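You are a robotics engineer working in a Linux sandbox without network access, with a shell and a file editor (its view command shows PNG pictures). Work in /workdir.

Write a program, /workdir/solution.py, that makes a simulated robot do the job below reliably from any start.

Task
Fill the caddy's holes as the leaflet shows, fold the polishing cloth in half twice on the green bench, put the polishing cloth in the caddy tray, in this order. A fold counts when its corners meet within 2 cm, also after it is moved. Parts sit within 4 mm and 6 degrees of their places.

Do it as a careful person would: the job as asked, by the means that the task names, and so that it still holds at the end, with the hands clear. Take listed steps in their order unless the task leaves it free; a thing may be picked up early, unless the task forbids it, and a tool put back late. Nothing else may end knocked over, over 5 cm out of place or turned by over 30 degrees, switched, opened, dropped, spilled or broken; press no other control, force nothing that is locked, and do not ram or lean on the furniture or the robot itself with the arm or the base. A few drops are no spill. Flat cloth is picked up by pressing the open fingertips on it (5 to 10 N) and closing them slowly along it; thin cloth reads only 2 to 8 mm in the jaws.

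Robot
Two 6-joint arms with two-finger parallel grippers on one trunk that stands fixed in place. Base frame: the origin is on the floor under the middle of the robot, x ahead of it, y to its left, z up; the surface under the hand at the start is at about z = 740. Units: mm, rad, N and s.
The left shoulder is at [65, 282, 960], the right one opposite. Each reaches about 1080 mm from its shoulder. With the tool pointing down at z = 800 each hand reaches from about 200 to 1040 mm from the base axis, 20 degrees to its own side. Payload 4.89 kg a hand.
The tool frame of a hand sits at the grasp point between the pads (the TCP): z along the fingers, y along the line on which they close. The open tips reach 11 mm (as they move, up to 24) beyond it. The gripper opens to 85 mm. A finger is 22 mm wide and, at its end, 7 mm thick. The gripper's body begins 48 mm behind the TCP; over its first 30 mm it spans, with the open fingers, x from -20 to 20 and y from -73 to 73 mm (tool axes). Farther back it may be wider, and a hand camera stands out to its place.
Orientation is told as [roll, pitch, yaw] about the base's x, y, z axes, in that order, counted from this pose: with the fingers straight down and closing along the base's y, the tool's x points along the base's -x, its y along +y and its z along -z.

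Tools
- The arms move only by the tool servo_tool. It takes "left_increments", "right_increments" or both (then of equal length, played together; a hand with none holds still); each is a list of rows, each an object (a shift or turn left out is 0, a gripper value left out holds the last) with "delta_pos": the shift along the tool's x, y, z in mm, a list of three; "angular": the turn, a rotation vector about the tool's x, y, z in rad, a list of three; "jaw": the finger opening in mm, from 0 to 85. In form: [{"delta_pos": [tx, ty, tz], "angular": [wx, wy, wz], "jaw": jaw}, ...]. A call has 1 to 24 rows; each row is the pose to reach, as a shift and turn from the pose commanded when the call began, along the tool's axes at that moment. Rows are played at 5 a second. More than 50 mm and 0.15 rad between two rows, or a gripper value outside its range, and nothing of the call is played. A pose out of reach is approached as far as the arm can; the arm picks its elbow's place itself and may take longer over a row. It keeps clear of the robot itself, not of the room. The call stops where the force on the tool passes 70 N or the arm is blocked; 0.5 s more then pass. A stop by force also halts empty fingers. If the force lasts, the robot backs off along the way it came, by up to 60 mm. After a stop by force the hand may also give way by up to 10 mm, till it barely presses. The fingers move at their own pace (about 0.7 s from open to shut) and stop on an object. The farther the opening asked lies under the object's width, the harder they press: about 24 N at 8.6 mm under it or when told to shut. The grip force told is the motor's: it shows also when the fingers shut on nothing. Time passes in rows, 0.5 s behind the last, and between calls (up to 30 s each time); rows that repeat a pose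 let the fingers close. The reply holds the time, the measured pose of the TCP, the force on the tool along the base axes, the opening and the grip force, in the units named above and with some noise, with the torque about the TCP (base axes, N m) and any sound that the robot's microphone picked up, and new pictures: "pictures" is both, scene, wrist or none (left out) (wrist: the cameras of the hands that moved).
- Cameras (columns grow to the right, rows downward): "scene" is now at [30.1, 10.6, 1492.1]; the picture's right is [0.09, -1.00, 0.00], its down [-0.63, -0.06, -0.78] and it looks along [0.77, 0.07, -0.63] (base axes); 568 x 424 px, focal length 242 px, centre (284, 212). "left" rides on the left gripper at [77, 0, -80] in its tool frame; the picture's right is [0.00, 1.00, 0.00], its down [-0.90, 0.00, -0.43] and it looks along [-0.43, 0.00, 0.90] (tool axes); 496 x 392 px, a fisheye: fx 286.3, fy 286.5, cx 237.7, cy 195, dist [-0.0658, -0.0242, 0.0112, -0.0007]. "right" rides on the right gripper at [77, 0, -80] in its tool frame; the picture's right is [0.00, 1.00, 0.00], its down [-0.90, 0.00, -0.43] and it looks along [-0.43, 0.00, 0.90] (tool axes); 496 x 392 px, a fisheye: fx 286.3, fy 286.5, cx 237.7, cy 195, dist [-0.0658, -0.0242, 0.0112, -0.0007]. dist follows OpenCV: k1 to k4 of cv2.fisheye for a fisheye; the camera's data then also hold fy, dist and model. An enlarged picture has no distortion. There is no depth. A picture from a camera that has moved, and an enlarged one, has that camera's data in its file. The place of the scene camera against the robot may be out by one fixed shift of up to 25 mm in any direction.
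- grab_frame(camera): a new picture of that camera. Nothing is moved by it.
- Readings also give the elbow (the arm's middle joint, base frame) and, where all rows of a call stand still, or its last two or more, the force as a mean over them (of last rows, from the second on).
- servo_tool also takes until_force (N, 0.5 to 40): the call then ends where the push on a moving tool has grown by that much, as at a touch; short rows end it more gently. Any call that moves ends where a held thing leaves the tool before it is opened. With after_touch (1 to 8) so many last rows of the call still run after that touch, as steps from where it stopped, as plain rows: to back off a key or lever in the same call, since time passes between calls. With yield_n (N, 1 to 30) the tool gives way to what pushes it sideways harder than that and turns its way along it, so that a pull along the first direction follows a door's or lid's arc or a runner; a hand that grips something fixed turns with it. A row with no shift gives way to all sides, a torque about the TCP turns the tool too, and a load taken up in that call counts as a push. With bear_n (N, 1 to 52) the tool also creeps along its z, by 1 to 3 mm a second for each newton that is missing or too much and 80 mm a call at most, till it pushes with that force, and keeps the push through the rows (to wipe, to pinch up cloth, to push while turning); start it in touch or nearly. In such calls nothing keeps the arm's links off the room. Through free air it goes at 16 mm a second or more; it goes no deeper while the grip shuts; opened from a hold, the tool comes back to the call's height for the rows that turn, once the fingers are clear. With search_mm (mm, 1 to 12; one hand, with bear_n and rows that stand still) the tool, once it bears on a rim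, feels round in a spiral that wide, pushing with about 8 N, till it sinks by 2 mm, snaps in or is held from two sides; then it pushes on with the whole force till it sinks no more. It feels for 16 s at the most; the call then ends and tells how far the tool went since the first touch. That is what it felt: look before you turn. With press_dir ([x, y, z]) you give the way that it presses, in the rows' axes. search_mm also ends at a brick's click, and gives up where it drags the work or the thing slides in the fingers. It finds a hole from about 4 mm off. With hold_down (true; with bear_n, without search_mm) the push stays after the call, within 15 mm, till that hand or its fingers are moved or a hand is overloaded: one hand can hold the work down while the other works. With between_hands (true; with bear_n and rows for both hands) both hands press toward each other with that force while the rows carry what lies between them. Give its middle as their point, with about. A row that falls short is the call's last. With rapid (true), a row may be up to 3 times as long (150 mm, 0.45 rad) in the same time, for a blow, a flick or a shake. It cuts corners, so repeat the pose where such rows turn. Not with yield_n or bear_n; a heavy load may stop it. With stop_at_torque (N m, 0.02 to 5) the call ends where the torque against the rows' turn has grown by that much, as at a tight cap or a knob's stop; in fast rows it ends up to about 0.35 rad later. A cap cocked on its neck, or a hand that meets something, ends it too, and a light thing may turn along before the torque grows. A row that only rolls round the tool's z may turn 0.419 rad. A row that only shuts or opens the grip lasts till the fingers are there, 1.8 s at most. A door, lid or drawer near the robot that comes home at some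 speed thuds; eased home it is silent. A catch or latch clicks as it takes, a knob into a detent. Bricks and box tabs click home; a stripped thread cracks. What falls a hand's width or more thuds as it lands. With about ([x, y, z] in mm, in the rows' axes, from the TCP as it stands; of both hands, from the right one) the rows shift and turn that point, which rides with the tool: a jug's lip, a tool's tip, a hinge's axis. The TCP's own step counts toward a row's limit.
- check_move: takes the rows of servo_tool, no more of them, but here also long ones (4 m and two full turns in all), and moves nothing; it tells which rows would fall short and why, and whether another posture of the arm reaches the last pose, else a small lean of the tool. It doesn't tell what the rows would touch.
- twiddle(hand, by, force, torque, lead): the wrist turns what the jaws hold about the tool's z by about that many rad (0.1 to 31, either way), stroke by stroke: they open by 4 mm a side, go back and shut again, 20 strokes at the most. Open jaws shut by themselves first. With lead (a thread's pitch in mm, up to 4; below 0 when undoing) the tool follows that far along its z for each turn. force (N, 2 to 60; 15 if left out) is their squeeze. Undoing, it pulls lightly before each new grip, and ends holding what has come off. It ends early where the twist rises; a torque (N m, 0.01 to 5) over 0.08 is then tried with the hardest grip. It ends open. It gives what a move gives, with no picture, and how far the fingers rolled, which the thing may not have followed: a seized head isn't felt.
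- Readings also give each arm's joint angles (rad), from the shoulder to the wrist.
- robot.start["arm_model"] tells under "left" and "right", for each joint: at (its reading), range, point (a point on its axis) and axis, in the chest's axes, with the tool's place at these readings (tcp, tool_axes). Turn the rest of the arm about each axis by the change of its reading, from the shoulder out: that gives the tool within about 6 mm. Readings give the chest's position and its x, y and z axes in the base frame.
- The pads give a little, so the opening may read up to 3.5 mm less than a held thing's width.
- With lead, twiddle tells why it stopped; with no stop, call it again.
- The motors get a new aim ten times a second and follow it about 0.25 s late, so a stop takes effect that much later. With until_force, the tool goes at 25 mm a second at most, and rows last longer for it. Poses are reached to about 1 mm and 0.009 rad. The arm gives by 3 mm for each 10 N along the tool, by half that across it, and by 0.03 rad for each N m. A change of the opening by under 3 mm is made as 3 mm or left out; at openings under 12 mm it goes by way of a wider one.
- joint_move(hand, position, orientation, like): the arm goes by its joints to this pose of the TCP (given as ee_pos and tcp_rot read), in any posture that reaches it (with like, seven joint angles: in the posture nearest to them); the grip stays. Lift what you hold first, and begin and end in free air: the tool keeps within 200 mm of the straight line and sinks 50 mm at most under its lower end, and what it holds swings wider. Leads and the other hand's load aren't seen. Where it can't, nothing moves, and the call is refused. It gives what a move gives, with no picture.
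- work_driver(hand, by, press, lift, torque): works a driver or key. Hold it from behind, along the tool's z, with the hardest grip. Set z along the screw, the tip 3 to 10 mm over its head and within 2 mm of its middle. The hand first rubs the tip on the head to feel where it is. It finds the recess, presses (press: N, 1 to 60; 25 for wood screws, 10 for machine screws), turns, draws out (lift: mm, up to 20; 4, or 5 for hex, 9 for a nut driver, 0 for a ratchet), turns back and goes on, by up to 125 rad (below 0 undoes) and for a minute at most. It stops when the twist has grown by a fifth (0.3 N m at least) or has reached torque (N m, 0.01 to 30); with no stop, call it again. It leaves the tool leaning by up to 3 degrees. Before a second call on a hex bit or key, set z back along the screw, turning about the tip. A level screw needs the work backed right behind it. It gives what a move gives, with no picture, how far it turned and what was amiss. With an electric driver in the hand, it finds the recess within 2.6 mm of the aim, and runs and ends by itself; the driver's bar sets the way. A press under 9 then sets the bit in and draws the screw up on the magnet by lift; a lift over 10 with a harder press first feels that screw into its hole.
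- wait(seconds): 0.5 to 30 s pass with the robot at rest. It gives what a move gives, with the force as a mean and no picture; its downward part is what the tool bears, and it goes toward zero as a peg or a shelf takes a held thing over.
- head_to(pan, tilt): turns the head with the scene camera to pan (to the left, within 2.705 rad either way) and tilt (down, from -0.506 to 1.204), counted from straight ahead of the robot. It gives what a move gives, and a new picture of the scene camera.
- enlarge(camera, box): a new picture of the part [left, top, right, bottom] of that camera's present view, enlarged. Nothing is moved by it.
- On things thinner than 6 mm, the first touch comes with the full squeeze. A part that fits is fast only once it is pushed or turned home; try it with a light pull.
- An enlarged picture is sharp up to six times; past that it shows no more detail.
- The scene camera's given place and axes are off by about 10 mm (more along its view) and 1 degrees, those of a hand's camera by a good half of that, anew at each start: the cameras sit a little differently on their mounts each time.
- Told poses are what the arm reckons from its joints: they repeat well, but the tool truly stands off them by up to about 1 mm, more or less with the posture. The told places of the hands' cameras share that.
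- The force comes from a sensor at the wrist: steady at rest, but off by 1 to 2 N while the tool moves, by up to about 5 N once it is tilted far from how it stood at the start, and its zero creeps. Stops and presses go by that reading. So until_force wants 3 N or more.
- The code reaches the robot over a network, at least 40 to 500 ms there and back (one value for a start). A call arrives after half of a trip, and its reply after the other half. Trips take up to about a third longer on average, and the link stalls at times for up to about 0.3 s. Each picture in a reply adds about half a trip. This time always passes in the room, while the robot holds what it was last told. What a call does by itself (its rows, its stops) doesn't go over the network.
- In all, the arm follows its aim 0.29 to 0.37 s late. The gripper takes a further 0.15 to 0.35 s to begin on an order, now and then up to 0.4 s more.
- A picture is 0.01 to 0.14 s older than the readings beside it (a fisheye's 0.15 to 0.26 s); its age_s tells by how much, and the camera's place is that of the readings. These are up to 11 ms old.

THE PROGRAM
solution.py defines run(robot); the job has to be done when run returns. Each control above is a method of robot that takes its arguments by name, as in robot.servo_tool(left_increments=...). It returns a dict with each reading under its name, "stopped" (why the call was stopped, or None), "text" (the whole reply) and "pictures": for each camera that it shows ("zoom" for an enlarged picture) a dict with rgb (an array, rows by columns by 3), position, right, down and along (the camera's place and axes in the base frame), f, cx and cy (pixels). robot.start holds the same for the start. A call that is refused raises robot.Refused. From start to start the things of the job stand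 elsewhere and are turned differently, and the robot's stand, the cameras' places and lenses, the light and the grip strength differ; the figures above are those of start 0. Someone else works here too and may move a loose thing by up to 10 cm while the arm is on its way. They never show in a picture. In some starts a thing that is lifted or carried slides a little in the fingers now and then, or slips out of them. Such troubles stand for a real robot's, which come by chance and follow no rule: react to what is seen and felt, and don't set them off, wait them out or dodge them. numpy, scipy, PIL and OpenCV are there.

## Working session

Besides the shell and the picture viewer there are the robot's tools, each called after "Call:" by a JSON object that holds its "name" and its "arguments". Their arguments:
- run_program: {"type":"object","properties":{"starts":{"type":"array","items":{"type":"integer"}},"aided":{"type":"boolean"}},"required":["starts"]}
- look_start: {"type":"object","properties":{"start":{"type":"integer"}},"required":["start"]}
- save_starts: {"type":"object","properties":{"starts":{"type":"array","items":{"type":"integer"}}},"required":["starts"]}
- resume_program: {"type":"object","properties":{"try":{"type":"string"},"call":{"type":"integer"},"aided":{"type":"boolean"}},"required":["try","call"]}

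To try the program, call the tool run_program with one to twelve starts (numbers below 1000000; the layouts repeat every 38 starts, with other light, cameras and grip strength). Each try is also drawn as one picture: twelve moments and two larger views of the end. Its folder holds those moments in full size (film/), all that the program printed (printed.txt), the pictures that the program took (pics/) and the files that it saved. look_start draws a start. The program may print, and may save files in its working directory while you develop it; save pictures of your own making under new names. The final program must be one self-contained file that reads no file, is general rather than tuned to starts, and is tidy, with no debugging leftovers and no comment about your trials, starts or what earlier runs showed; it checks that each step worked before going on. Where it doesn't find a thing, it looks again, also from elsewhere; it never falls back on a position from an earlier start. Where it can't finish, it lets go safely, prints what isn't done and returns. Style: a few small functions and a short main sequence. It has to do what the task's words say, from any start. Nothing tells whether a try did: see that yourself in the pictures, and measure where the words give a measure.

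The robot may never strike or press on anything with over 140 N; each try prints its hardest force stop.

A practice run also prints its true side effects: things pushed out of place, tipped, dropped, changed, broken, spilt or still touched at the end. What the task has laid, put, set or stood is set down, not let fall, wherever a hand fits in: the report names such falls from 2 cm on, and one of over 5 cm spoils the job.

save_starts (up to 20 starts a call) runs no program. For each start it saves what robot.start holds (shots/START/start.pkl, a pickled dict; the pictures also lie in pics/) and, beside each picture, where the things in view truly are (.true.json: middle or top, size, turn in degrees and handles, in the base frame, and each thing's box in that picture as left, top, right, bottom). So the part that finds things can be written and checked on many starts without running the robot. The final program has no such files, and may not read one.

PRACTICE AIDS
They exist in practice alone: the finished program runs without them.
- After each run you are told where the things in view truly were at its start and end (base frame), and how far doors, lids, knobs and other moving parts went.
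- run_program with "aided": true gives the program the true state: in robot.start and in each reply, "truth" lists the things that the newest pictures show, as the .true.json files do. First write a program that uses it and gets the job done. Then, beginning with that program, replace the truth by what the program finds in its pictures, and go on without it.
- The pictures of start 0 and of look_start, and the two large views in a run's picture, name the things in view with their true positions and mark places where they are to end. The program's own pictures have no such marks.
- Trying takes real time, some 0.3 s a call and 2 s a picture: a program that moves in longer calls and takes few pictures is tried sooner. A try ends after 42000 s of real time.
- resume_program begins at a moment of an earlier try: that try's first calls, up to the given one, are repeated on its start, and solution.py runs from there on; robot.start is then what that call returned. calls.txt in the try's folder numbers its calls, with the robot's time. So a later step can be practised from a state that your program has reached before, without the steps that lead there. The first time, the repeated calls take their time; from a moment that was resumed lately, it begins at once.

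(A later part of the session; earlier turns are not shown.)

```bash
cd /workdir; python3 dev/story.py 116 | fold -w 230; python3 dev/layers.py 116
```

```text
151: 
   SITE#120(527,-90) s.18 l0 one s.35 r2 s.32 l1 sp254 s.81 n(291,35,25) cl2/1 cr1/1 F#170 n(293,22,11) n(280,1,1) n(278,0,1) fold<5 7> s.5 s.5 slide<5 7> F#215 n(145,0,1) n(137,37,12) n(143,16,0) fold<10> s.26 s.26 slide<10> stow
<11> s.24 STOWED#280:78.
152: 
   SITE#136(527,-62) s.17 l0 one s.48 r? s.5 r1 sp255 s.8 n(287,33,0) cl2/1 cr0/1 F#186 n(288,18,0) n(285,13,0) n(286,4,0) fold<8 3> s.5 s.5 slide<9 3> F#231 n(146,0,0) n(143,0,15) n(140,10,15) fold<7> s.26 s.26 slide<12> stow<7> 
s.24 STOWED#297:81.
153: 
   SITE#121(528,-90) s.17 l0w31 l0 one s.44 r? s.47 r1x r1w10 sp254 s.63 SWIVEL s.63 l2w36 l2 one s.36 r? s.44 r3 one s.4 l1 s.41 r2 sp238 s.37 l1 sp218 s.38 r3 s.41 l2w37 l2 l2 sp255 s.79 n(293,0,17) cl11/22 L1w4 R0 s.82 n(292,22
,3) cl12/12 L2 R3 s.86 n(289,0,39) [#365 a corner of the cloth is not where it shou] 
   SITE#371(528,-90) s.43 l0 one s.3 r2w36 r2 s.36 l1 sp254 s.73 L0 R3 s.86 n(286,33,36) cl3/1 cr0/1 F#446 n(286,9,0) [#454 a corner of the cloth has been stubbed] 
   SITE#460(519,-90) s.86 l0w33 l0w3 one s.44 r2w36 r2 s.28 r3 sp254 s.52 l? s.49 l0w26 l0 s.59 SWIVEL s.61 L2x L2w3 R3w4 s.53 l? one s.35 r2w36 r2w28 r2 s.54 r3 s.69 L1w3 R2 s.87 n(293,0,12) cl3/1 cr0/1 F#642 n(292,29,2) n(281,29
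,22) n(283,4,1) fold<4 1> s.5 s.5 slide<3 1> F#687 n(143,1,0) [#705 stopped in row 9 (left hand): the held thi] one 
   SITE#717(528,-90) s.38 l? one s.43 r? s.29 s.29 l0 sp253 s.52 one s.35 r2 [#773 stopped in row 15 (right hand): the held t] one 
   SITE#785(527,-90) s.29 l2w37 l2 one s.42 r? s.4 r3 sp254 s.65 l1 s.38 r0 sp254 s.81 n(262,10,11) SWIVEL s.85 L3 R0 s.97 n(289,6,10) cl10/10 L2 R1 s.74 SWIVEL s.75 L3 R0 s.82 n(287,0,17) F#944 n(287,2,12) n(274,16,14) [#968 the 
cloth's edge does not lie flat] 
   SITE#977(528,-90) s.97 L3 R0 s.88 n(292,4,14) cl1/1 cr5/5 F#1005 n(294,1,7) n(280,19,23) n(281,38,6) fold<2 6> s.5 s.5 slide<2 5> F#1049 n(143,1,0) n(142,33,20) n(142,30,6) fold<10> s.26 s.26 slide<14> stow<10> s.24 STOWED#1114
:80.
154: [#21 stopped in row 5 (left hand): the held thi] (thud#75) [#75 stopped in row 4 (left hand): the held thi] [#90 stopped in row 5 (left hand): the held thi] [#100 the beeswax jar is not where it was] 
   SITE#148(529,100) s.16 l2 one s.41 r0 s.37 r1 s.27 l2 sp253 s.28 r0 s.23 l? one s.27 s.26 one s.29 s.3 l?w8 one s.29 r0 s.33 l3 s.95 n(294,35,5) cl2/1 cr8/7 L2 R1 s.94 n(293,0,0) cl10/11 L3w3 R0x R0 s.84 n(290,24,17) cl3/1 cr2/
1 F#358 n(290,10,2) n(284,15,0) n(282,40,6) fold<4 5> s.51 s.51 slide<3 4> F#405 n(145,0,0) n(141,0,26) n(134,17,4) fold<14> s.27 s.26 slide<15> stow<11> s.24 STOWED#474:76.
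155: 
   SITE#105(529,-90) s.19 l0w2 one s.33 r?w4 s.45 r1 sp253 s.71 l3 s.44 r2 s.87 n(292,25,12) cl3/3 cr2/1 F#186 n(291,22,0) [#194 a corner of the cloth has been stubbed] 
   SITE#200(530,-90) s.86 l3w3 one s.42 r? s.43 l2 sp255 s.45 r3 sp254 s.6 SWIVEL s.6 L0w3 R3 s.77 n(284,30,39) cl0/1 cr1/1 F#292 n(283,16,15) n(279,31,0) n(276,9,22) fold<10 5> s.5 s.5 slide<10 5> F#336 n(148,0,14) n(136,21,14) n
(137,0,5) fold<17> s.26 s.26 slide<18> stow<12> s.24 STOWED#401:76.
156: [#69 the beeswax jar is not where it was] [#84 stopped in row 5 (right hand): the held th] 
   SITE#131(528,-90) s.18 l0 one s.35 r?w3 s.52 r1 sp255 s.66 l3x l3 s.4 r0 s.92 n(289,36,15) cl0/1 cr0/1 F#216 n(289,9,2) n(284,21,1) n(286,0,0) fold<1 2> s.51 s.51 slide<1 2> F#260 n(143,0,2) n(142,4,5) n(142,0,2) fold<6> s.26 s
.26 slide<7> stow<7> s.24 STOWED#326:79.
157: [#41 stopped in row 9 (right hand): the held th] [#61 the oil dropper is not in the jaws] [#80 the oil dropper is not in the jaws] [#99 the oil dropper is not in the jaws] [#120 the oil dropper is not in the jaws] [#139 the o
il dropper is not in the jaws] [#156 the hand met something on its way down to ] [#173 the hand met something on its way down to ] [#190 the hand met something on its way down to ] [#207 the hand met something on its way down to ]
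 [#224 the hand met something on its way down to ] [#241 the hand met something on its way down to ] [#258 the hand met something on its way down to ] [#275 the hand met something on its way down to ] [#292 the hand met something 
on its way down to ] [#309 the hand met something on its way down to ] [#326 the hand met something on its way down to ] [#343 the hand met something on its way down to ] [#360 the hand met something on its way down to ] [#377 the
 hand met something on its way down to ] [#394 the hand met something on its way down to ] [#411 the hand met something on its way down to ] [#428 the hand met something on its way down to ] [#432 Not done: filling the caddy, fold
ing the c]
158: [#53 the beeswax jar is not where it was] 
   SITE#115(528,-58) s.18 l2 one s.41 r? s.43 r3 s.77 n(287,27,0) cl3/2 cr4/3 F#168 n(287,16,16) n(286,0,0) n(289,1,0) fold<5 4> s.51 s.51 slide<5 4> F#213 n(142,0,2) n(135,5,13) n(134,12,22) fold<13> s.26 s.26 slide<14> stow<8> s
.25 STOWED#279:79.
159: 
   SITE#121(527,-29) s.15 l2 one s.42 r0 s.43 r1 s.69 L3 R0 s.97 n(292,9,8) cl3/1 cr0/1 F#190 n(294,0,0) n(288,1,5) n(290,0,1) fold<4 1> s.5 s.5 slide<4 1> F#236 n(142,0,1) n(138,9,31) n(139,21,6) fold<6> s.26 s.26 slide<7> stow<9
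> s.24 STOWED#301:77.
160: (thud#41) [#41 stopped in row 8 (right hand): the held th] [#135 stopped in row 5 (right hand): the held th] [#164 the cork block is not where it was] 
   SITE#207(528,-84) s.16 l0 one s.43 r? s.44 r1 sp255 s.59 l?w8 s.5 r0 s.51 l1 sp253 s.69 L2 R3 s.84 n(287,3,11) cl12/11 L1 R0 s.86 n(282,15,33) L2 R3 s.86 n(285,8,0) F#366 n(286,0,5) n(283,28,6) n(286,9,0) fold<2 12> s.5 s.5 sli
de<2 12> F#411 n(140,17,0) n(140,29,13) n(146,34,5) fold<13> s.25 s.24 slide<15> stow<14> s.22 ob(.47,.5,.93) [#476 the cloth does not lie neatly folded] 
   SITE#482(528,-84) R?w6 one 
   SITE#501(528,-84) s.23 l3 one s.5 r? s.47 r2x r2 sp254 s.58 r1x r1 s.36 l0w3 sp253 s.38 l3 one s.38 r1 s.47 l0w3 sp254 s.78 n(290,39,12) cl9/10 L3 R2 s.83 n(266,11,6) SWIVEL s.79 L0w7 R1 s.8 n(292,0,23) cl8/9 L3 R2 s.85 n(264,2
0,7) SWIVEL s.82 l1 one s.38 r3 s.45 l0w3 s.33 l1 s.36 r2 sp255 s.77 n(281,3,34) L0w3 R3 s.8 n(292,7,7) cl4/4 cr2/1 F#814 n(292,0,0) n(272,12,0) [#839 the cloth's edge does not lie flat] 
   SITE#848(528,-84) s.97 L0 R3 s.83 n(293,14,3) cl4/3 cr0/1 F#876 n(294,2,0) n(273,16,5) [#901 the cloth's edge does not lie flat] 
   SITE#910(528,-84) s.97 L0 R3 s.83 n(294,6,6) cl4/3 cr1/1 F#938 n(295,2,0) n(276,20,1) n(277,26,10) fold<13 8> s.5 s.49 slide<13 9> F#983 n(140,24,0) n(143,10,12) n(145,1,0) fold<23> s.26 s.25 slide<24> stow<21> s.24 STOWED#1048
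:83.
161: 
   SITE#106(577,-90) s.27 l0 one s.44 r? s.51 r1 sp254 s.61 SWIVEL s.59 l2 one s.43 r3 s.96 n(292,0,29) cl10/15 L1 R0 s.81 n(295,5,12) cl6/7 cr7/6 L2 R3 s.96 n(298,0,0) cl11/13 L1 R0 s.84 n(290,7,10) F#275 n(290,0,4) n(275,34,1) n
(282,0,3) fold<2 2> s.5 s.5 slide<2 1> F#318 n(143,2,2) n(145,20,15) n(145,4,10) fold<7> s.26 s.25 slide<8> stow<14> s.24 STOWED#382:79.
162: [#79 stopped in row 10 (left hand): the held th] [#89 the cork block is not where it was] [#99 the cork block is not where it was] [#109 the cork block is not where it was] [#119 the cork block is not where it was] [#129 the 
cork block is not where it was] [#139 the cork block is not where it was] [#149 the cork block is not where it was] [#159 the cork block is not where it was] [#169 the cork block is not where it was] [#179 the cork block is not wh
ere it was] [#189 the cork block is not where it was] [#199 the cork block is not where it was] [#209 the cork block is not where it was] [#219 the cork block is not where it was] [#229 the cork block is not where it was] [#239 th
e cork block is not where it was] [#249 the cork block is not where it was] [#259 the cork block is not where it was] [#269 the cork block is not where it was] [#279 the cork block is not where it was] [#283 Not done: filling the 
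caddy, folding the c]
116:151    4  -4   6 |  -5   0   6 |  -1   1   4   ||    9  -2   7 |  -1  -4   7 |   0  -1   5   11
116:152   -3   5   5 |  -3   3   4 |  -5   4   3   ||   -2   0   5 |  -3  -3   5 |  -4  -4   4   7
116:153    0  -3   8 |  -2   0   0 |  -4  -7   0   ||    5  -1   9 |   0  -3   0 |   4  -5   0   10
116:154   -9  -7   3 |  -9  -5   3 | -10  -8  -6   ||    4  -8   4 |   0 -10   4 |   1 -10  -4   11
116:155    7  14   5 |   0   9   1 |   3  16   1   ||   -1  10   7 |  -3   1   3 |  -7   8   4   12
116:156   -1  -4   4 |  -3   0   4 |   0   2   1   ||    4  -2   5 |   0  -3   4 |  -1   0   2   7
116:158    0  10   5 |   1  13   3 |  -2   8   4   ||   -2   3   7 |  -5   3   3 |  -4  -2   3   8
116:159   -1  -5   3 |  -5  -4   2 |   0  -3   1   ||    5  -7   2 |   0  -8   2 |   2  -5   0   9
116:160   -4  -3   1 |   0   1   1 | -11 -20   0   ||   -2  -4   3 |  -3  -3   2 |   3 -21   0   21
116:161    2  -2   4 |  -2  -4   0 |  -3  -5   0   ||   11  -3   8 |   6  -7   6 |   5  -5   0   14
median     0  -3   4 |  -2   0   2 |  -2  -1   1   ||    4  -2   6 |   0  -3   4 |   0  -5   1
```

```bash
cd /workdir; for s in 157 162; do echo == $s; grep -n -E "^(plan|PRINT|CRASH|END|caddy fit|searched)|TRUE (oil|cork)|thud|left the tool" runs/116_start$s/log.txt | cut -c1-170 | awk '{k=$2$3} !(k==p && k~/TRUE/){print} {p=k}' | head -70; done
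```

```text
== 157
3:      TRUE oil dropper [737.0, -242.0, 791.0] -24.0 0
5:      TRUE cork block [738.0, 207.0, 762.0] 136.0 0
21:plan shellac bottle True 0.03 right 0.0 [ 903.9 -194.2  740. ] [ 839.  -361.6  746. ]
37:caddy fit 0.71 [ 781.  -482.6  740. ] -61.09
47:searched [-0.1  0.4  0.3]
52:plan oil dropper True 0.87 right 0.0 [ 737.5 -243.   740. ] [ 861.8 -403.5  746. ]
62:      TRUE oil dropper [737.0, -243.0, 791.0] -24.0 0
65:  #41 servo t=132.2/208 R9 [862.3 -403.7 844.0] [  0   1 -46] F[-0.6 0.7 0.0] w14.8 g0  stopped in row 9 (right hand): the held thing left the tool; the commanded pose
67:      TRUE oil dropper [740.0, -407.0, 761.0] -70.0 91
68:PRINT Trying again: stopped in row 9 (right hand): the held thing left the tool; the commanded pose is now the measured one
71:      TRUE oil dropper [741.0, -406.0, 760.0] 118.0 90
83:plan oil dropper False 36.37 right 23.5 [ 785.7 -387.   760. ] [ 610. -185.  740.]
95:      TRUE oil dropper [743.0, -409.0, 760.0] 121.0 90
96:PRINT Trying again: the oil dropper is not in the jaws
101:      TRUE oil dropper [743.0, -409.0, 760.0] 120.0 90
111:plan oil dropper False 35.05 right 23.5 [ 783.2 -378.1  754. ] [ 610. -185.  740.]
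123:      TRUE oil dropper [744.0, -411.0, 760.0] 120.0 90
124:PRINT Trying again: the oil dropper is not in the jaws
138:plan oil dropper False 34.73 right 23.5 [ 784.1 -379.3  754. ] [ 610. -185.  740.]
150:      TRUE oil dropper [746.0, -414.0, 760.0] 120.0 90
151:PRINT Trying again: the oil dropper is not in the jaws
165:plan oil dropper False 35.09 right 23.5 [ 789.1 -390.7  760. ] [ 610. -185.  740.]
177:      TRUE oil dropper [748.0, -417.0, 760.0] 120.0 90
178:PRINT Trying again: the oil dropper is not in the jaws
190:plan oil dropper False 34.79 right 23.5 [ 788.3 -385.8  754. ] [ 610. -185.  740.]
202:      TRUE oil dropper [749.0, -419.0, 760.0] -63.0 90
203:PRINT Trying again: the oil dropper is not in the jaws
207:      TRUE oil dropper [749.0, -419.0, 760.0] -64.0 90
217:plan oil dropper False 99.98 right 12.75 [ 797.9 -400.3  754. ] [ 610. -185.  740.]
224:PRINT Trying again: the hand met something on its way down to the oil dropper
236:plan oil dropper False 99.97 right 12.75 [ 797.3 -400.5  754. ] [ 610. -185.  740.]
243:PRINT Trying again: the hand met something on its way down to the oil dropper
255:plan oil dropper False 99.97 right 12.75 [ 797.4 -400.4  754. ] [ 610. -185.  740.]
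262:PRINT Trying again: the hand met something on its way down to the oil dropper
274:plan oil dropper False 99.94 right 12.75 [ 797.6 -400.5  754. ] [ 610. -185.  740.]
281:PRINT Trying again: the hand met something on its way down to the oil dropper
293:plan oil dropper False 99.99 right 12.75 [ 797.7 -400.5  754. ] [ 610. -185.  740.]
300:PRINT Trying again: the hand met something on its way down to the oil dropper
312:plan oil dropper False 99.97 right 12.75 [ 797.3 -400.3  754. ] [ 610. -185.  740.]
319:PRINT Trying again: the hand met something on its way down to the oil dropper
331:plan oil dropper False 99.97 right 12.75 [ 797.8 -400.5  754. ] [ 610. -185.  740.]
338:PRINT Trying again: the hand met something on its way down to the oil dropper
350:plan oil dropper False 99.97 right 12.75 [ 797.7 -400.3  754. ] [ 610. -185.  740.]
357:PRINT Trying again: the hand met something on its way down to the oil dropper
369:plan oil dropper False 99.93 right 12.75 [ 797.3 -400.3  754. ] [ 610. -185.  740.]
376:PRINT Trying again: the hand met something on its way down to the oil dropper
388:plan oil dropper False 100.0 right 12.75 [ 798.1 -400.3  754. ] [ 610. -185.  740.]
395:PRINT Trying again: the hand met something on its way down to the oil dropper
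407:plan oil dropper False 99.97 right 12.75 [ 797.2 -400.6  754. ] [ 610. -185.  740.]
414:PRINT Trying again: the hand met something on its way down to the oil dropper
426:plan oil dropper False 99.98 right 12.75 [ 797.1 -400.6  754. ] [ 610. -185.  740.]
433:PRINT Trying again: the hand met something on its way down to the oil dropper
445:plan oil dropper False 99.96 right 12.75 [ 797.3 -400.4  754. ] [ 610. -185.  740.]
452:PRINT Trying again: the hand met something on its way down to the oil dropper
464:plan oil dropper False 99.93 right 12.75 [ 797.5 -400.2  754. ] [ 610. -185.  740.]
471:PRINT Trying again: the hand met something on its way down to the oil dropper
483:plan oil dropper False 99.98 right 12.75 [ 797.5 -400.2  754. ] [ 610. -185.  740.]
490:PRINT Trying again: the hand met something on its way down to the oil dropper
502:plan oil dropper False 99.97 right 12.75 [ 797.8 -400.1  754. ] [ 610. -185.  740.]
509:PRINT Trying again: the hand met something on its way down to the oil dropper
521:plan oil dropper False 99.94 right 12.75 [ 797.4 -400.2  754. ] [ 610. -185.  740.]
528:PRINT Trying again: the hand met something on its way down to the oil dropper
533:END Traceback (most recent call last):
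541:PRINT Not done: filling the caddy, folding the cloth and putting it in the tray (the oil dropper is not in its hole)
== 162
3:      TRUE oil dropper [849.0, 419.0, 791.0] 77.0 0
5:      TRUE cork block [954.0, 270.0, 762.0] -70.0 0
22:plan shellac bottle True 2.56 left 2.5 [867.4 162.6 740. ] [ 723.2 -230.2  746. ]
38:caddy fit 0.74 [743.2 -97.5 740. ] 135.88
47:searched [0.4 0.3 0.1]
52:plan oil dropper True 0.04 left 0.0 [848.7 421.  740. ] [ 687.7 -198.   746. ]
62:      TRUE oil dropper [849.0, 420.0, 791.0] 77.0 0
68:caddy fit 0.63 [743.  -97.5 740. ] 135.88
70:      TRUE oil dropper [689.0, -197.0, 825.0] 34.0 0
77:searched [ 0.2 -0.3  3.1]
82:plan beeswax jar True 3.73 left 0.0 [802.  243.1 740. ] [ 647.8 -159.9  746. ]
99:caddy fit 0.5 [743.2 -96.6 740. ] 136.27
108:searched [ 0.3 -0.4  0.2]
113:plan cork block True 10.22 left 1.0 [953.2 270.8 740. ] [ 606.8 -117.9  746. ]
123:      TRUE cork block [954.0, 270.0, 763.0] -70.0 0
126:  #79 servo t=218.1/300 L17 [733.1 24.6 861.1] [  0  -4 -53] F[0.6 0.3 0.2] w59.8 g0  stopped in row 10 (left hand): the held thing left the tool; the commanded pose 
127:      TRUE cork block [799.0, 93.0, 779.0] -53.0 32
128:PRINT Trying again: stopped in row 10 (left hand): the held thing left the tool; the commanded pose is now the measured one
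135:plan cork block True 6.51 left 0.0 [804.6  91.9 740. ] [ 606.8 -117.5  746. ]
140:PRINT Trying again: the cork block is not where it was
147:plan cork block True 6.48 left 0.0 [803.9  91.1 740. ] [ 606.7 -117.7  746. ]
152:PRINT Trying again: the cork block is not where it was
159:plan cork block True 6.48 left 0.0 [804.5  91.2 740. ] [ 606.7 -118.2  746. ]
164:PRINT Trying again: the cork block is not where it was
171:plan cork block True 6.48 left 0.0 [805.   91.8 740. ] [ 607.  -117.7  746. ]
176:PRINT Trying again: the cork block is not where it was
183:plan cork block True 6.49 left 0.0 [804.6  91.8 740. ] [ 606.8 -117.4  746. ]
188:PRINT Trying again: the cork block is not where it was
195:plan cork block True 6.48 left 0.0 [804.2  92.  740. ] [ 606.8 -117.4  746. ]
200:PRINT Trying again: the cork block is not where it was
207:plan cork block True 6.49 left 0.0 [804.5  91.5 740. ] [ 606.7 -117.7  746. ]
212:PRINT Trying again: the cork block is not where it was
219:plan cork block True 6.51 left 0.0 [804.3  91.3 740. ] [ 606.7 -117.9  746. ]
224:PRINT Trying again: the cork block is not where it was
231:plan cork block True 6.48 left 0.0 [804.2  91.1 740. ] [ 606.8 -118.1  746. ]
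236:PRINT Trying again: the cork block is not where it was
243:plan cork block True 6.5 left 0.0 [804.   91.1 740. ] [ 606.8 -117.7  746. ]
248:PRINT Trying again: the cork block is not where it was
255:plan cork block True 6.49 left 0.0 [804.7  91.9 740. ] [ 606.9 -117.7  746. ]
260:PRINT Trying again: the cork block is not where it was
267:plan cork block True 6.48 left 0.0 [804.6  92.1 740. ] [ 606.8 -117.5  746. ]
272:PRINT Trying again: the cork block is not where it was
279:plan cork block True 6.48 left 0.0 [803.9  91.1 740. ] [ 606.6 -118.1  746. ]
284:PRINT Trying again: the cork block is not where it was
291:plan cork block True 6.51 left 0.0 [804.7  92.1 740. ] [ 606.8 -117.7  746. ]
296:PRINT Trying again: the cork block is not where it was
303:plan cork block True 6.48 left 0.0 [804.7  91.8 740. ] [ 606.9 -117.7  746. ]
308:PRINT Trying again: the cork block is not where it was
315:plan cork block True 6.49 left 0.0 [804.5  92.  740. ] [ 606.7 -117.6  746. ]
320:PRINT Trying again: the cork block is not where it was
327:plan cork block True 6.5 left 0.0 [804.7  91.6 740. ] [ 606.9 -117.9  746. ]
332:PRINT Trying again: the cork block is not where it was
339:plan cork block True 6.48 left 0.0 [803.9  91.1 740. ] [ 606.8 -117.9  746. ]
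344:PRINT Trying again: the cork block is not where it was
351:plan cork block True 6.48 left 0.0 [804.1  91.3 740. ] [ 606.7 -117.8  746. ]
356:PRINT Trying again: the cork block is not where it was
363:plan cork block True 6.48 left 0.0 [804.8  91.3 740. ] [ 606.9 -118.1  746. ]
368:PRINT Trying again: the cork block is not where it was
373:END Traceback (most recent call last):
381:PRINT Not done: filling the caddy, folding the cloth and putting it in the tray (the cork block is not in its hole)
```

```bash
cd /workdir; wc -l src/*.py; cat build.sh; cat dev/final.py
```

```text
   71 src/a_head.py
   60 src/b_models.py
  142 src/c_view.py
   66 src/d_calib.py
   20 src/e1.py
   22 src/e2.py
  185 src/e_rig.py
   70 src/exp_base.py
  321 src/f_parts.py
  680 src/g_cloth.py
   17 src/x1.py
   20 src/x10.py
   10 src/x11.py
   21 src/x12.py
   17 src/x13.py
   14 src/x2.py
    8 src/x3.py
    9 src/x4.py
   13 src/x5.py
   15 src/x6.py
    6 src/x7.py
   18 src/x8.py
   12 src/x9.py
   35 src/x_base.py
   26 src/y_main.py
  101 src/z_dev.py
    2 src/z_light.py
 1981 total
#!/bin/bash
# build.sh main.py -> development build
cd /workdir; cat src/a_head.py src/b_models.py src/c_view.py src/e_rig.py src/d_calib.py src/f_parts.py "$@" src/z_dev.py > solution.py; python3 -m py_compile solution.py; date
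# final.py [out]: the program without the development hooks
import re,sys,py_compile
s=''.join(open(f'/workdir/src/{n}.py').read() for n in 'a_head b_models c_view e_rig d_calib f_parts g_cloth y_main'.split())
s=re.sub(r'^ *\[?(LOG|SHEET|CLOSE|ZOOM|TIPS|PEER)\(.*\n','',s,flags=re.M)
assert not re.search(r'\b(LOG|SHEET|CLOSE|ZOOM|TIPS|PEER|_pickle)\b',s)
out=sys.argv[1] if len(sys.argv)>1 else '/workdir/solution.py'
open(out,'w').write(s);py_compile.compile(out,doraise=True);print(len(s.splitlines()),'lines; longest',max(map(len,s.splitlines())))
```

```bash
cd /workdir; cat src/f_parts.py
```

```text
# ---------------------------------------------------------------- surveying the bench

MAP, MAP_CELLS, MAP_CELL = np.array([800.0, 0.0, BENCH]), 140, 5.0
MAP_POINTS = MAP + np.dstack([*np.mgrid[-MAP_CELLS:MAP_CELLS + 1, -MAP_CELLS:MAP_CELLS + 1],
                              np.zeros((2 * MAP_CELLS + 1,) * 2)]) * MAP_CELL
LOOKOUTS = ((720, 220, 1200), (800, 150, 1060), (760, 430, 1100), (600, 160, 1080))
FOUND = 0.62  # the least fit of a thing that is really there

Scene = namedtuple("Scene", "places bare cloth")


def colours(plan, least=0.32):
    """Masks of the bare bench and of yellow. The bench's own colour is the reference for both."""
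    red, green, blue = np.moveaxis(np.log(cv2.GaussianBlur(plan, None, 0.7) + np.float32(8)), 2, 0)
    lit = plan.max(2) > 45
    greenness, yellowness = green - red, green - blue
    bench = lit & (greenness > np.percentile(greenness[lit], 92) - 0.12)
    greenness, yellowness = (c - np.median(c[bench]) for c in (greenness, yellowness))
    return lit & (greenness > -0.17) & (np.abs(yellowness) < 0.2), lit & (yellowness > least) & (greenness < -0.2)


def tidy(mask, size):
    """The mask without gaps and specks under this size."""
    kernel = np.ones((size, size), np.uint8)
    closed = cv2.morphologyEx(mask.astype(np.uint8), cv2.MORPH_CLOSE, kernel)
    return cv2.morphologyEx(closed, cv2.MORPH_OPEN, kernel)


def hole(part, caddy):
    return Pose(caddy.at((part.hole, RACK, FLOOR)), caddy.R)


def fallen_stances(part, tilts=(90,), floor=0.0):
    """The ways in which a part may lie with these tilts in degrees, with its middle over the origin."""
    middle = max(points[:, 2].max() for points, _ in part.shape) / 2 * UP
    axes = [(0, 1, 0), (1, 0, 0)] if part.period else [(0, 1, 0)]
    turns = [turn(np.radians(tilt), axis) for tilt in tilts for axis in axes]
    return [Pose(xyz(-R @ middle, floor - foot(part.shape, Pose(BENCH * UP, R))), R) for R in turns]


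def find(views, thing, last):
    """A thing's pose on the bench, or None. It is first sought where it was last seen."""
    def attempts():
        if last is not None and foot(thing.shape, last) < 2:
            yield best_fit(refine(view, thing, last, (3, 1.5)) for view in views)
        yield best_fit(search(view, thing, view.eye + (150, 0, 0), 260) for view in views)
        if thing is not CADDY:
            yield best_fit(search(view, thing, view.eye + (150, 0, 0), 260, fallen_stances(thing))
                           for view in views)

    fit, pose = next((attempt for attempt in attempts() if attempt[0] > FOUND), (0, None))
    if pose and fit < 0.92 and thing.period == np.pi:  # a block looks much alike on each of its faces
        middle = pose.at(thing.shape[0][0].mean(0))
        pose = best_fit(search(view, thing, middle, 0, [STANDING, *fallen_stances(thing)]) for view in views)[1]
    return pose


def locate(views, part, caddy, last):
    """A part's pose in its hole or on the bench, or None. If it was felt to go in, a poorer sight will do."""
    place = hole(part, caddy)
    showing = [(np.maximum(points, (-np.inf, -np.inf, RIM - FLOOR)), colour) for points, colour in part.shape]
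    fit, pose = best_fit(match(view, showing, place, 12, 1.5, ground) for view in views for ground in (WOOD, GREEN))
    fit *= norm(pose.p - place.p) < 7
    if fit > 0.45 and last is not None and norm(last.p - place.p) < 15:
        return place
    pose = find(views, part, last)
    return place if fit > 0.58 and (pose is None or norm(pose.p - place.p) < 15) else pose


def find_on_caddy(views, part, caddy):
    """The pose of a part that has fallen onto the caddy, or None."""
    stances = fallen_stances(part, (0, 20, 40, 65, 90, 120, 150, 180)[:5 if part.period else 8], FLOOR)
    nearest = sorted(views, key=lambda view: norm((view.eye - caddy.p)[:2]))[:3]
    fit, pose = best_fit(search(view, part, caddy.p, 130, stances) for view in nearest)
    return pose if fit > 0.55 else None


def survey(rig, known, wanted):
    """Looks over the bench, from further places if need be, till the caddy and the wanted parts are found."""
    places, seen = {}, []
    for x, y, z in LOOKOUTS:
        rig.move({hand: [tool((x, side * y, z))] for hand, side in SIDE.items()}, jaw=85)
        seen += (views := rig.views(HANDS))
        if not (caddy := places.get(CADDY.name) or find(views, CADDY, known.get(CADDY.name))):
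            continue
        places[CADDY.name] = caddy
        for part in PARTS:
            if pose := (places.get(part.name) or locate(views, part, caddy, known.get(part.name))
                        or (x, y, z) == LOOKOUTS[-1] and find_on_caddy(seen, part, caddy)):
                places[part.name] = pose
        if all(part.name in places for part in wanted):
            known.update(places)
            bare, yellow = np.any([colours(view.plan(MAP, MAP_CELLS, MAP_CELL)) for view in seen], 0)
            return Scene(places, tidy(bare, 3), tidy(yellow & ~bare, 3))
    raise Trouble("not found: " + ", ".join(t.name for t in (CADDY, *wanted) if t.name not in places))


def is_seated(scene, part):
    return norm(scene.places[part.name].p - hole(part, scene.places[CADDY.name]).p) < 1


# ---------------------------------------------------------------- planning a part's move

Grasp = namedtuple("Grasp", "pose width cost")  # the pose is the hand's, in the part's frame
Plan = namedtuple("Plan", "cost hand grasp source target")


def skin(thing):
    """Points all over a thing."""
    if thing is CADDY:
        return np.array([(x, y, RIM) for x in range(-110, 111, 10) for y in range(-150, 151, 10)
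                         if abs(x) > 100 or not -145 < y < 65])
    rims = [np.split(points, 2) if np.ptp(points[:, 2]) else (points, np.roll(points, 1, 0))
            for points, _ in thing.shape]
    return np.vstack([np.linspace(a, b, 4)[:, ::len(a) // 12 or 1].reshape(-1, 3) for a, b in rims])


def obstacles(scene, but=None):
    """Points on the cloth, the caddy and the parts."""
    heap = MAP_POINTS[::3, ::3][scene.cloth[::3, ::3] > 0] + 30 * UP
    if but is not None:
        heap = heap[norm(heap - scene.places[but.name].p, axis=1) > 60]
    return np.vstack([heap] + [scene.places[thing.name].at(skin(thing)) for thing in (CADDY, *PARTS)
                               if thing is not but and thing.name in scene.places])


def grasps(part, pose):
    """Ways to hold a part: leaning helps the reach, and lets a fallen part be stood up."""
    sides = [(0, part.width)] + ([(np.pi / 2, 36)] if part.period else [])
    leans = (0, 4, 10, 20, 30, 40) if upright(pose) else (20, 35, 45, 60, 75, 90, 120, 140)
    for (yaw, width), lean in itertools.product(sides, np.union1d(leans, np.negative(leans))):
        for back in (0,) if upright(pose) else (0, 8, 17):
            hand = tool((0, 0, part.grip * (1 if upright(pose) else 0.75)), yaw, np.radians(lean))
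            yield Grasp(Pose(hand.at((0, 0, -back)), hand.R), width, abs(lean) / 4 + back / 2)


def best_stance(hand, part, pose, grasp, jaw, points):
    """Of a part's like-looking poses, the one at which this grasp suits the arm best: (cost, pose)."""
    options, floor = [(np.inf, pose)], BENCH + foot(part.shape, pose)
    for angle in np.arange(0, 2 * np.pi, part.period or (np.pi / 12 if upright(pose) else np.pi)):
        stance = Pose(pose.p, pose.R @ turn(angle))
        held = joined(stance, grasp.pose)
        if held.R[2, 2] < -0.45 and abs(held.R[2, 1]) < 0.1 and reaches(hand, held.shifted(70 * UP)):
            centres, radii = body(hand, held, jaw)
            gap = min(clearance(hand, held, jaw, points), 4 * ((centres[:, 2] - radii).min() - floor))
            options.append((2 * twist(hand, held) ** 2 + max(14 - gap, 0) + 20 * max(1 - gap, 0), stance))
    return min(options, key=lambda option: option[0])


def relay_spot(scene, part):
    """A bare place that both hands reach, where a part can be stood and taken up afresh."""
    own = norm(MAP_POINTS - scene.places[part.name].p, axis=2) < 45
    room = cv2.distanceTransform(scene.bare | own, cv2.DIST_L2, 5) * MAP_CELL
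    far = np.hypot(MAP_POINTS[..., 0] - 60, np.abs(MAP_POINTS[..., 1]) + 420)
    merit = np.minimum(room, 85) - 0.5 * np.maximum(far - 870, 0) - 0.02 * np.abs(far - 800)
    return MAP_POINTS[np.unravel_index(merit.argmax(), merit.shape)]


def plan_move(scene, part, target, into_hole):
    """The cheapest way for either hand to take the part to the target."""
    points, source, plans = obstacles(scene, part), scene.places[part.name], []
    for hand, grasp in itertools.product(HANDS, grasps(part, source)):
        if into_hole and (grasp.width != part.width or grasp.cost > 5):
            continue
        take, start = best_stance(hand, part, source, grasp, min(grasp.width + 24, 85), points)
        put, end = best_stance(hand, part, target, grasp, grasp.width + 10, points) if take < np.inf else (0, None)
        plans.append(Plan(take + put + grasp.cost, hand, grasp, start, end))
    return min(plans, key=lambda plan: plan.cost, default=Plan(np.inf, *[None] * 4))


def plan_relay(scene, part):
    """The best way to stand the part on a bare place or, if it has fallen awkwardly, to lay it there."""
    stances = [STANDING] + ([] if upright(scene.places[part.name]) else fallen_stances(part))
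    plans = [plan_move(scene, part, target, False) for target in placings(part, relay_spot(scene, part), stances, 45)]
    plan = min(plans, key=lambda plan: plan.cost + (0 if plan.target and upright(plan.target) else 60))
    if plan.cost == np.inf:
        raise Trouble(f"the {part.name} is out of reach")
    return plan


# ---------------------------------------------------------------- moving a part

def highest(hand, pose, z):
    """The pose raised towards z, as far as the arm reaches."""
    while pose.p[2] < z and reaches(hand, pose.shifted(5 * UP)):
        pose = pose.shifted(5 * UP)
    return pose


def sight(rig, hand, part, pose):
    """The part's pose from close by."""
    fit, pose = refine(rig.view(hand), part, pose, (3, 1))
    if fit < 0.45:
        raise Trouble(f"the {part.name} is not where it was")
    return pose


def pick(rig, part, plan):
    """Closes the hand on the part and gives the part's pose in the hand's frame."""
    hand, grasp = plan.hand, plan.grasp
    approach(rig, {hand: highest(hand, joined(plan.source, grasp.pose), BENCH + 155)})
    pose = sight(rig, hand, part, plan.source)
    rig.move({hand: [joined(pose, grasp.pose).shifted(65 * UP)]}, jaw=min(grasp.width + 24, 85))
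    pose = sight(rig, hand, part, pose)
    held = joined(pose, grasp.pose)
    if rig.move({hand: [held.shifted(60 * UP), held]}, 10, until_force=6):
        raise Trouble(f"the hand met something on its way down to the {part.name}")
    view = rig.view(hand)
    if view.eye[2] > pose.at(skin(part))[:, 2].max() + 25:
        fit, closer = refine(view, part, pose, (1.5, 0.6))
        LOG('closer',fit,closer.p-pose.p)
        pose = closer if fit > 0.45 else pose
        rig.move({hand: [joined(pose, grasp.pose)]})
    rig.jaws([hand], [grasp.width + 8, grasp.width + 3, grasp.width - 2, grasp.width - 12])
    if abs(rig.width(hand) + 1 - grasp.width) > 4:
        raise Trouble(f"the {part.name} is not in the jaws")
    inside = relative(rig.pose(hand), pose)
    squared = turn(-heading((inside.R @ grasp.pose.R)[:, 0])) if part.period else np.eye(3)
    return Pose(inside.p * (1, 0, 1), squared @ inside.R)  # the jaws centre it and square it up


def holding(target, inside):
    """The hand's pose that puts a held part at the target."""
    R = target.R @ inside.R.T
    return Pose(target.p - R @ inside.p, R)


def carry(rig, scene, part, plan, inside, goal):
    """Takes the held part over to the goal, no higher than what is in the way requires."""
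    hand, points = plan.hand, obstacles(scene, part)
    start, end = rig.pose(hand), holding(goal, inside)
    way = np.linspace(start.p, end.p, 30)
    near = norm(points[:, None, :2] - way[:, :2], axis=2).min(1)
    top = max(points[near < 60, 2].max(initial=BENCH), points[near < 115, 2].max(initial=BENCH) - 60)
    z = max(top + part.grip + 16, end.p[2])
    over = [highest(hand, pose, z) for pose in (start, end)]
    rig.move({hand: [over[0]]}, 20)
    rig.move({hand: [over[1], end]}, 35)
    if abs(rig.width(hand) + 1 - plan.grasp.width) > 4:
        raise Trouble(f"the {part.name} has slipped from the jaws")


def let_go(rig, hand, width):
    rig.jaws([hand], [width + 3, min(width + 12, 85)])
    rig.move({hand: [highest(hand, rig.pose(hand), BENCH + 165)]}, 25)


def lower(rig, hand, part, seat):
    """Lowers the held part gently towards its seat. If it then rests on the rim, gives the side on which it does.
    Only the block is rubbed about to find its hole: a round part would tip in the jaws."""
    rig.move({hand: [seat.shifted(z * UP) for z in (31, 30)]}, 10)
    rig.move({hand: [seat.shifted(29 * UP)] * 6})
    free = rig.wrench(hand)
    rig.move({hand: [seat.shifted(-4 * UP)]}, 2, until_force=4)
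    LOG('depth',rig.pose(hand).p-seat.p)
    rubbing = {"search_mm": 4} if part.period and rig.pose(hand).p[2] > seat.p[2] + 19 else {}
    rig.rows({hand: [{}] * 14}, bear_n=6, press_dir=(-UP @ seat.R).tolist(), **rubbing)
    LOG('searched',rig.pose(hand).p-seat.p)
    if rig.pose(hand).p[2] < seat.p[2] + 12:  # it may have slid in the jaws
        return None
    force, moment = rig.wrench(hand) - free
    return unit(xyz(np.cross(UP, moment) + (BENCH + RIM - rig.pose(hand).p[2]) * force))


def insert(rig, scene, part, plan, inside):
    """Lines the held part up with its hole and feels it in. Tells whether it stands on the hole's floor."""
    hand, caddy = plan.hand, scene.places[CADDY.name]
    fit, closer = refine(rig.view(hand), CADDY, caddy, (1.2, 0.7))
    LOG('caddy fit',fit,closer.p,np.degrees(heading(closer.R[:,0])))
    if fit < 0.22:
        return False
    seat = holding(joined(closer, relative(caddy, plan.target)), inside)
    for _ in range(3 if part.period else 8):
        if (side := lower(rig, hand, part, seat)) is None:
            return True
        seat = seat.shifted(-1.5 * side)
        rig.rise([hand], seat.p[2] + 36 - rig.pose(hand).p[2], 10)
    return False


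def move_part(rig, scene, part):
    """Puts the part in its hole. If no hand can do that in one go, or the part is askew, it is stood on the
    bench in between. Gives its new pose."""
    plan = plan_move(scene, part, hole(part, scene.places[CADDY.name]), True)
    direct = plan.cost < 60 and upright(plan.source) and foot(part.shape, plan.source) < 2
    plan = plan if direct else plan_relay(scene, part)
    LOG('plan',part.name,direct,plan.cost,plan.hand,plan.grasp.cost,plan.source.p,plan.target.p)
    inside, hand, target = pick(rig, part, plan), plan.hand, plan.target
    carry(rig, scene, part, plan, inside, target.shifted((36 if direct else 14) * UP))
    if direct and not insert(rig, scene, part, plan, inside):
        direct, target = False, plan.source
        carry(rig, scene, part, plan, inside, target.shifted(14 * UP))
    if not direct:
        rig.move({hand: [holding(target.shifted(-10 * UP), inside)]}, 2, until_force=4)
    let_go(rig, hand, plan.grasp.width)
    return target


def withdraw(rig):
    """Sets down whatever the hands hold and lifts them clear."""
    for hand in HANDS:
        if rig.holds(hand):
            here = rig.pose(hand)
            rig.move({hand: [Pose(xyz(here.p, BENCH + 20), here.R)]}, 4, until_force=4)
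        let_go(rig, hand, min(rig.width(hand) + 3, 82))


def fill_caddy(rig, known):
    for _ in range(6 * len(PARTS)):
        scene = survey(rig, known, PARTS)
        left = [part for part in PARTS if not is_seated(scene, part)]
        if not left:
            return scene
        try:
            known[left[0].name] = move_part(rig, scene, left[0])
        except Trouble as trouble:
            print(f"Trying again: {trouble}")
            withdraw(rig)
    raise Trouble(f"the {left[0].name} is not in its hole")
```

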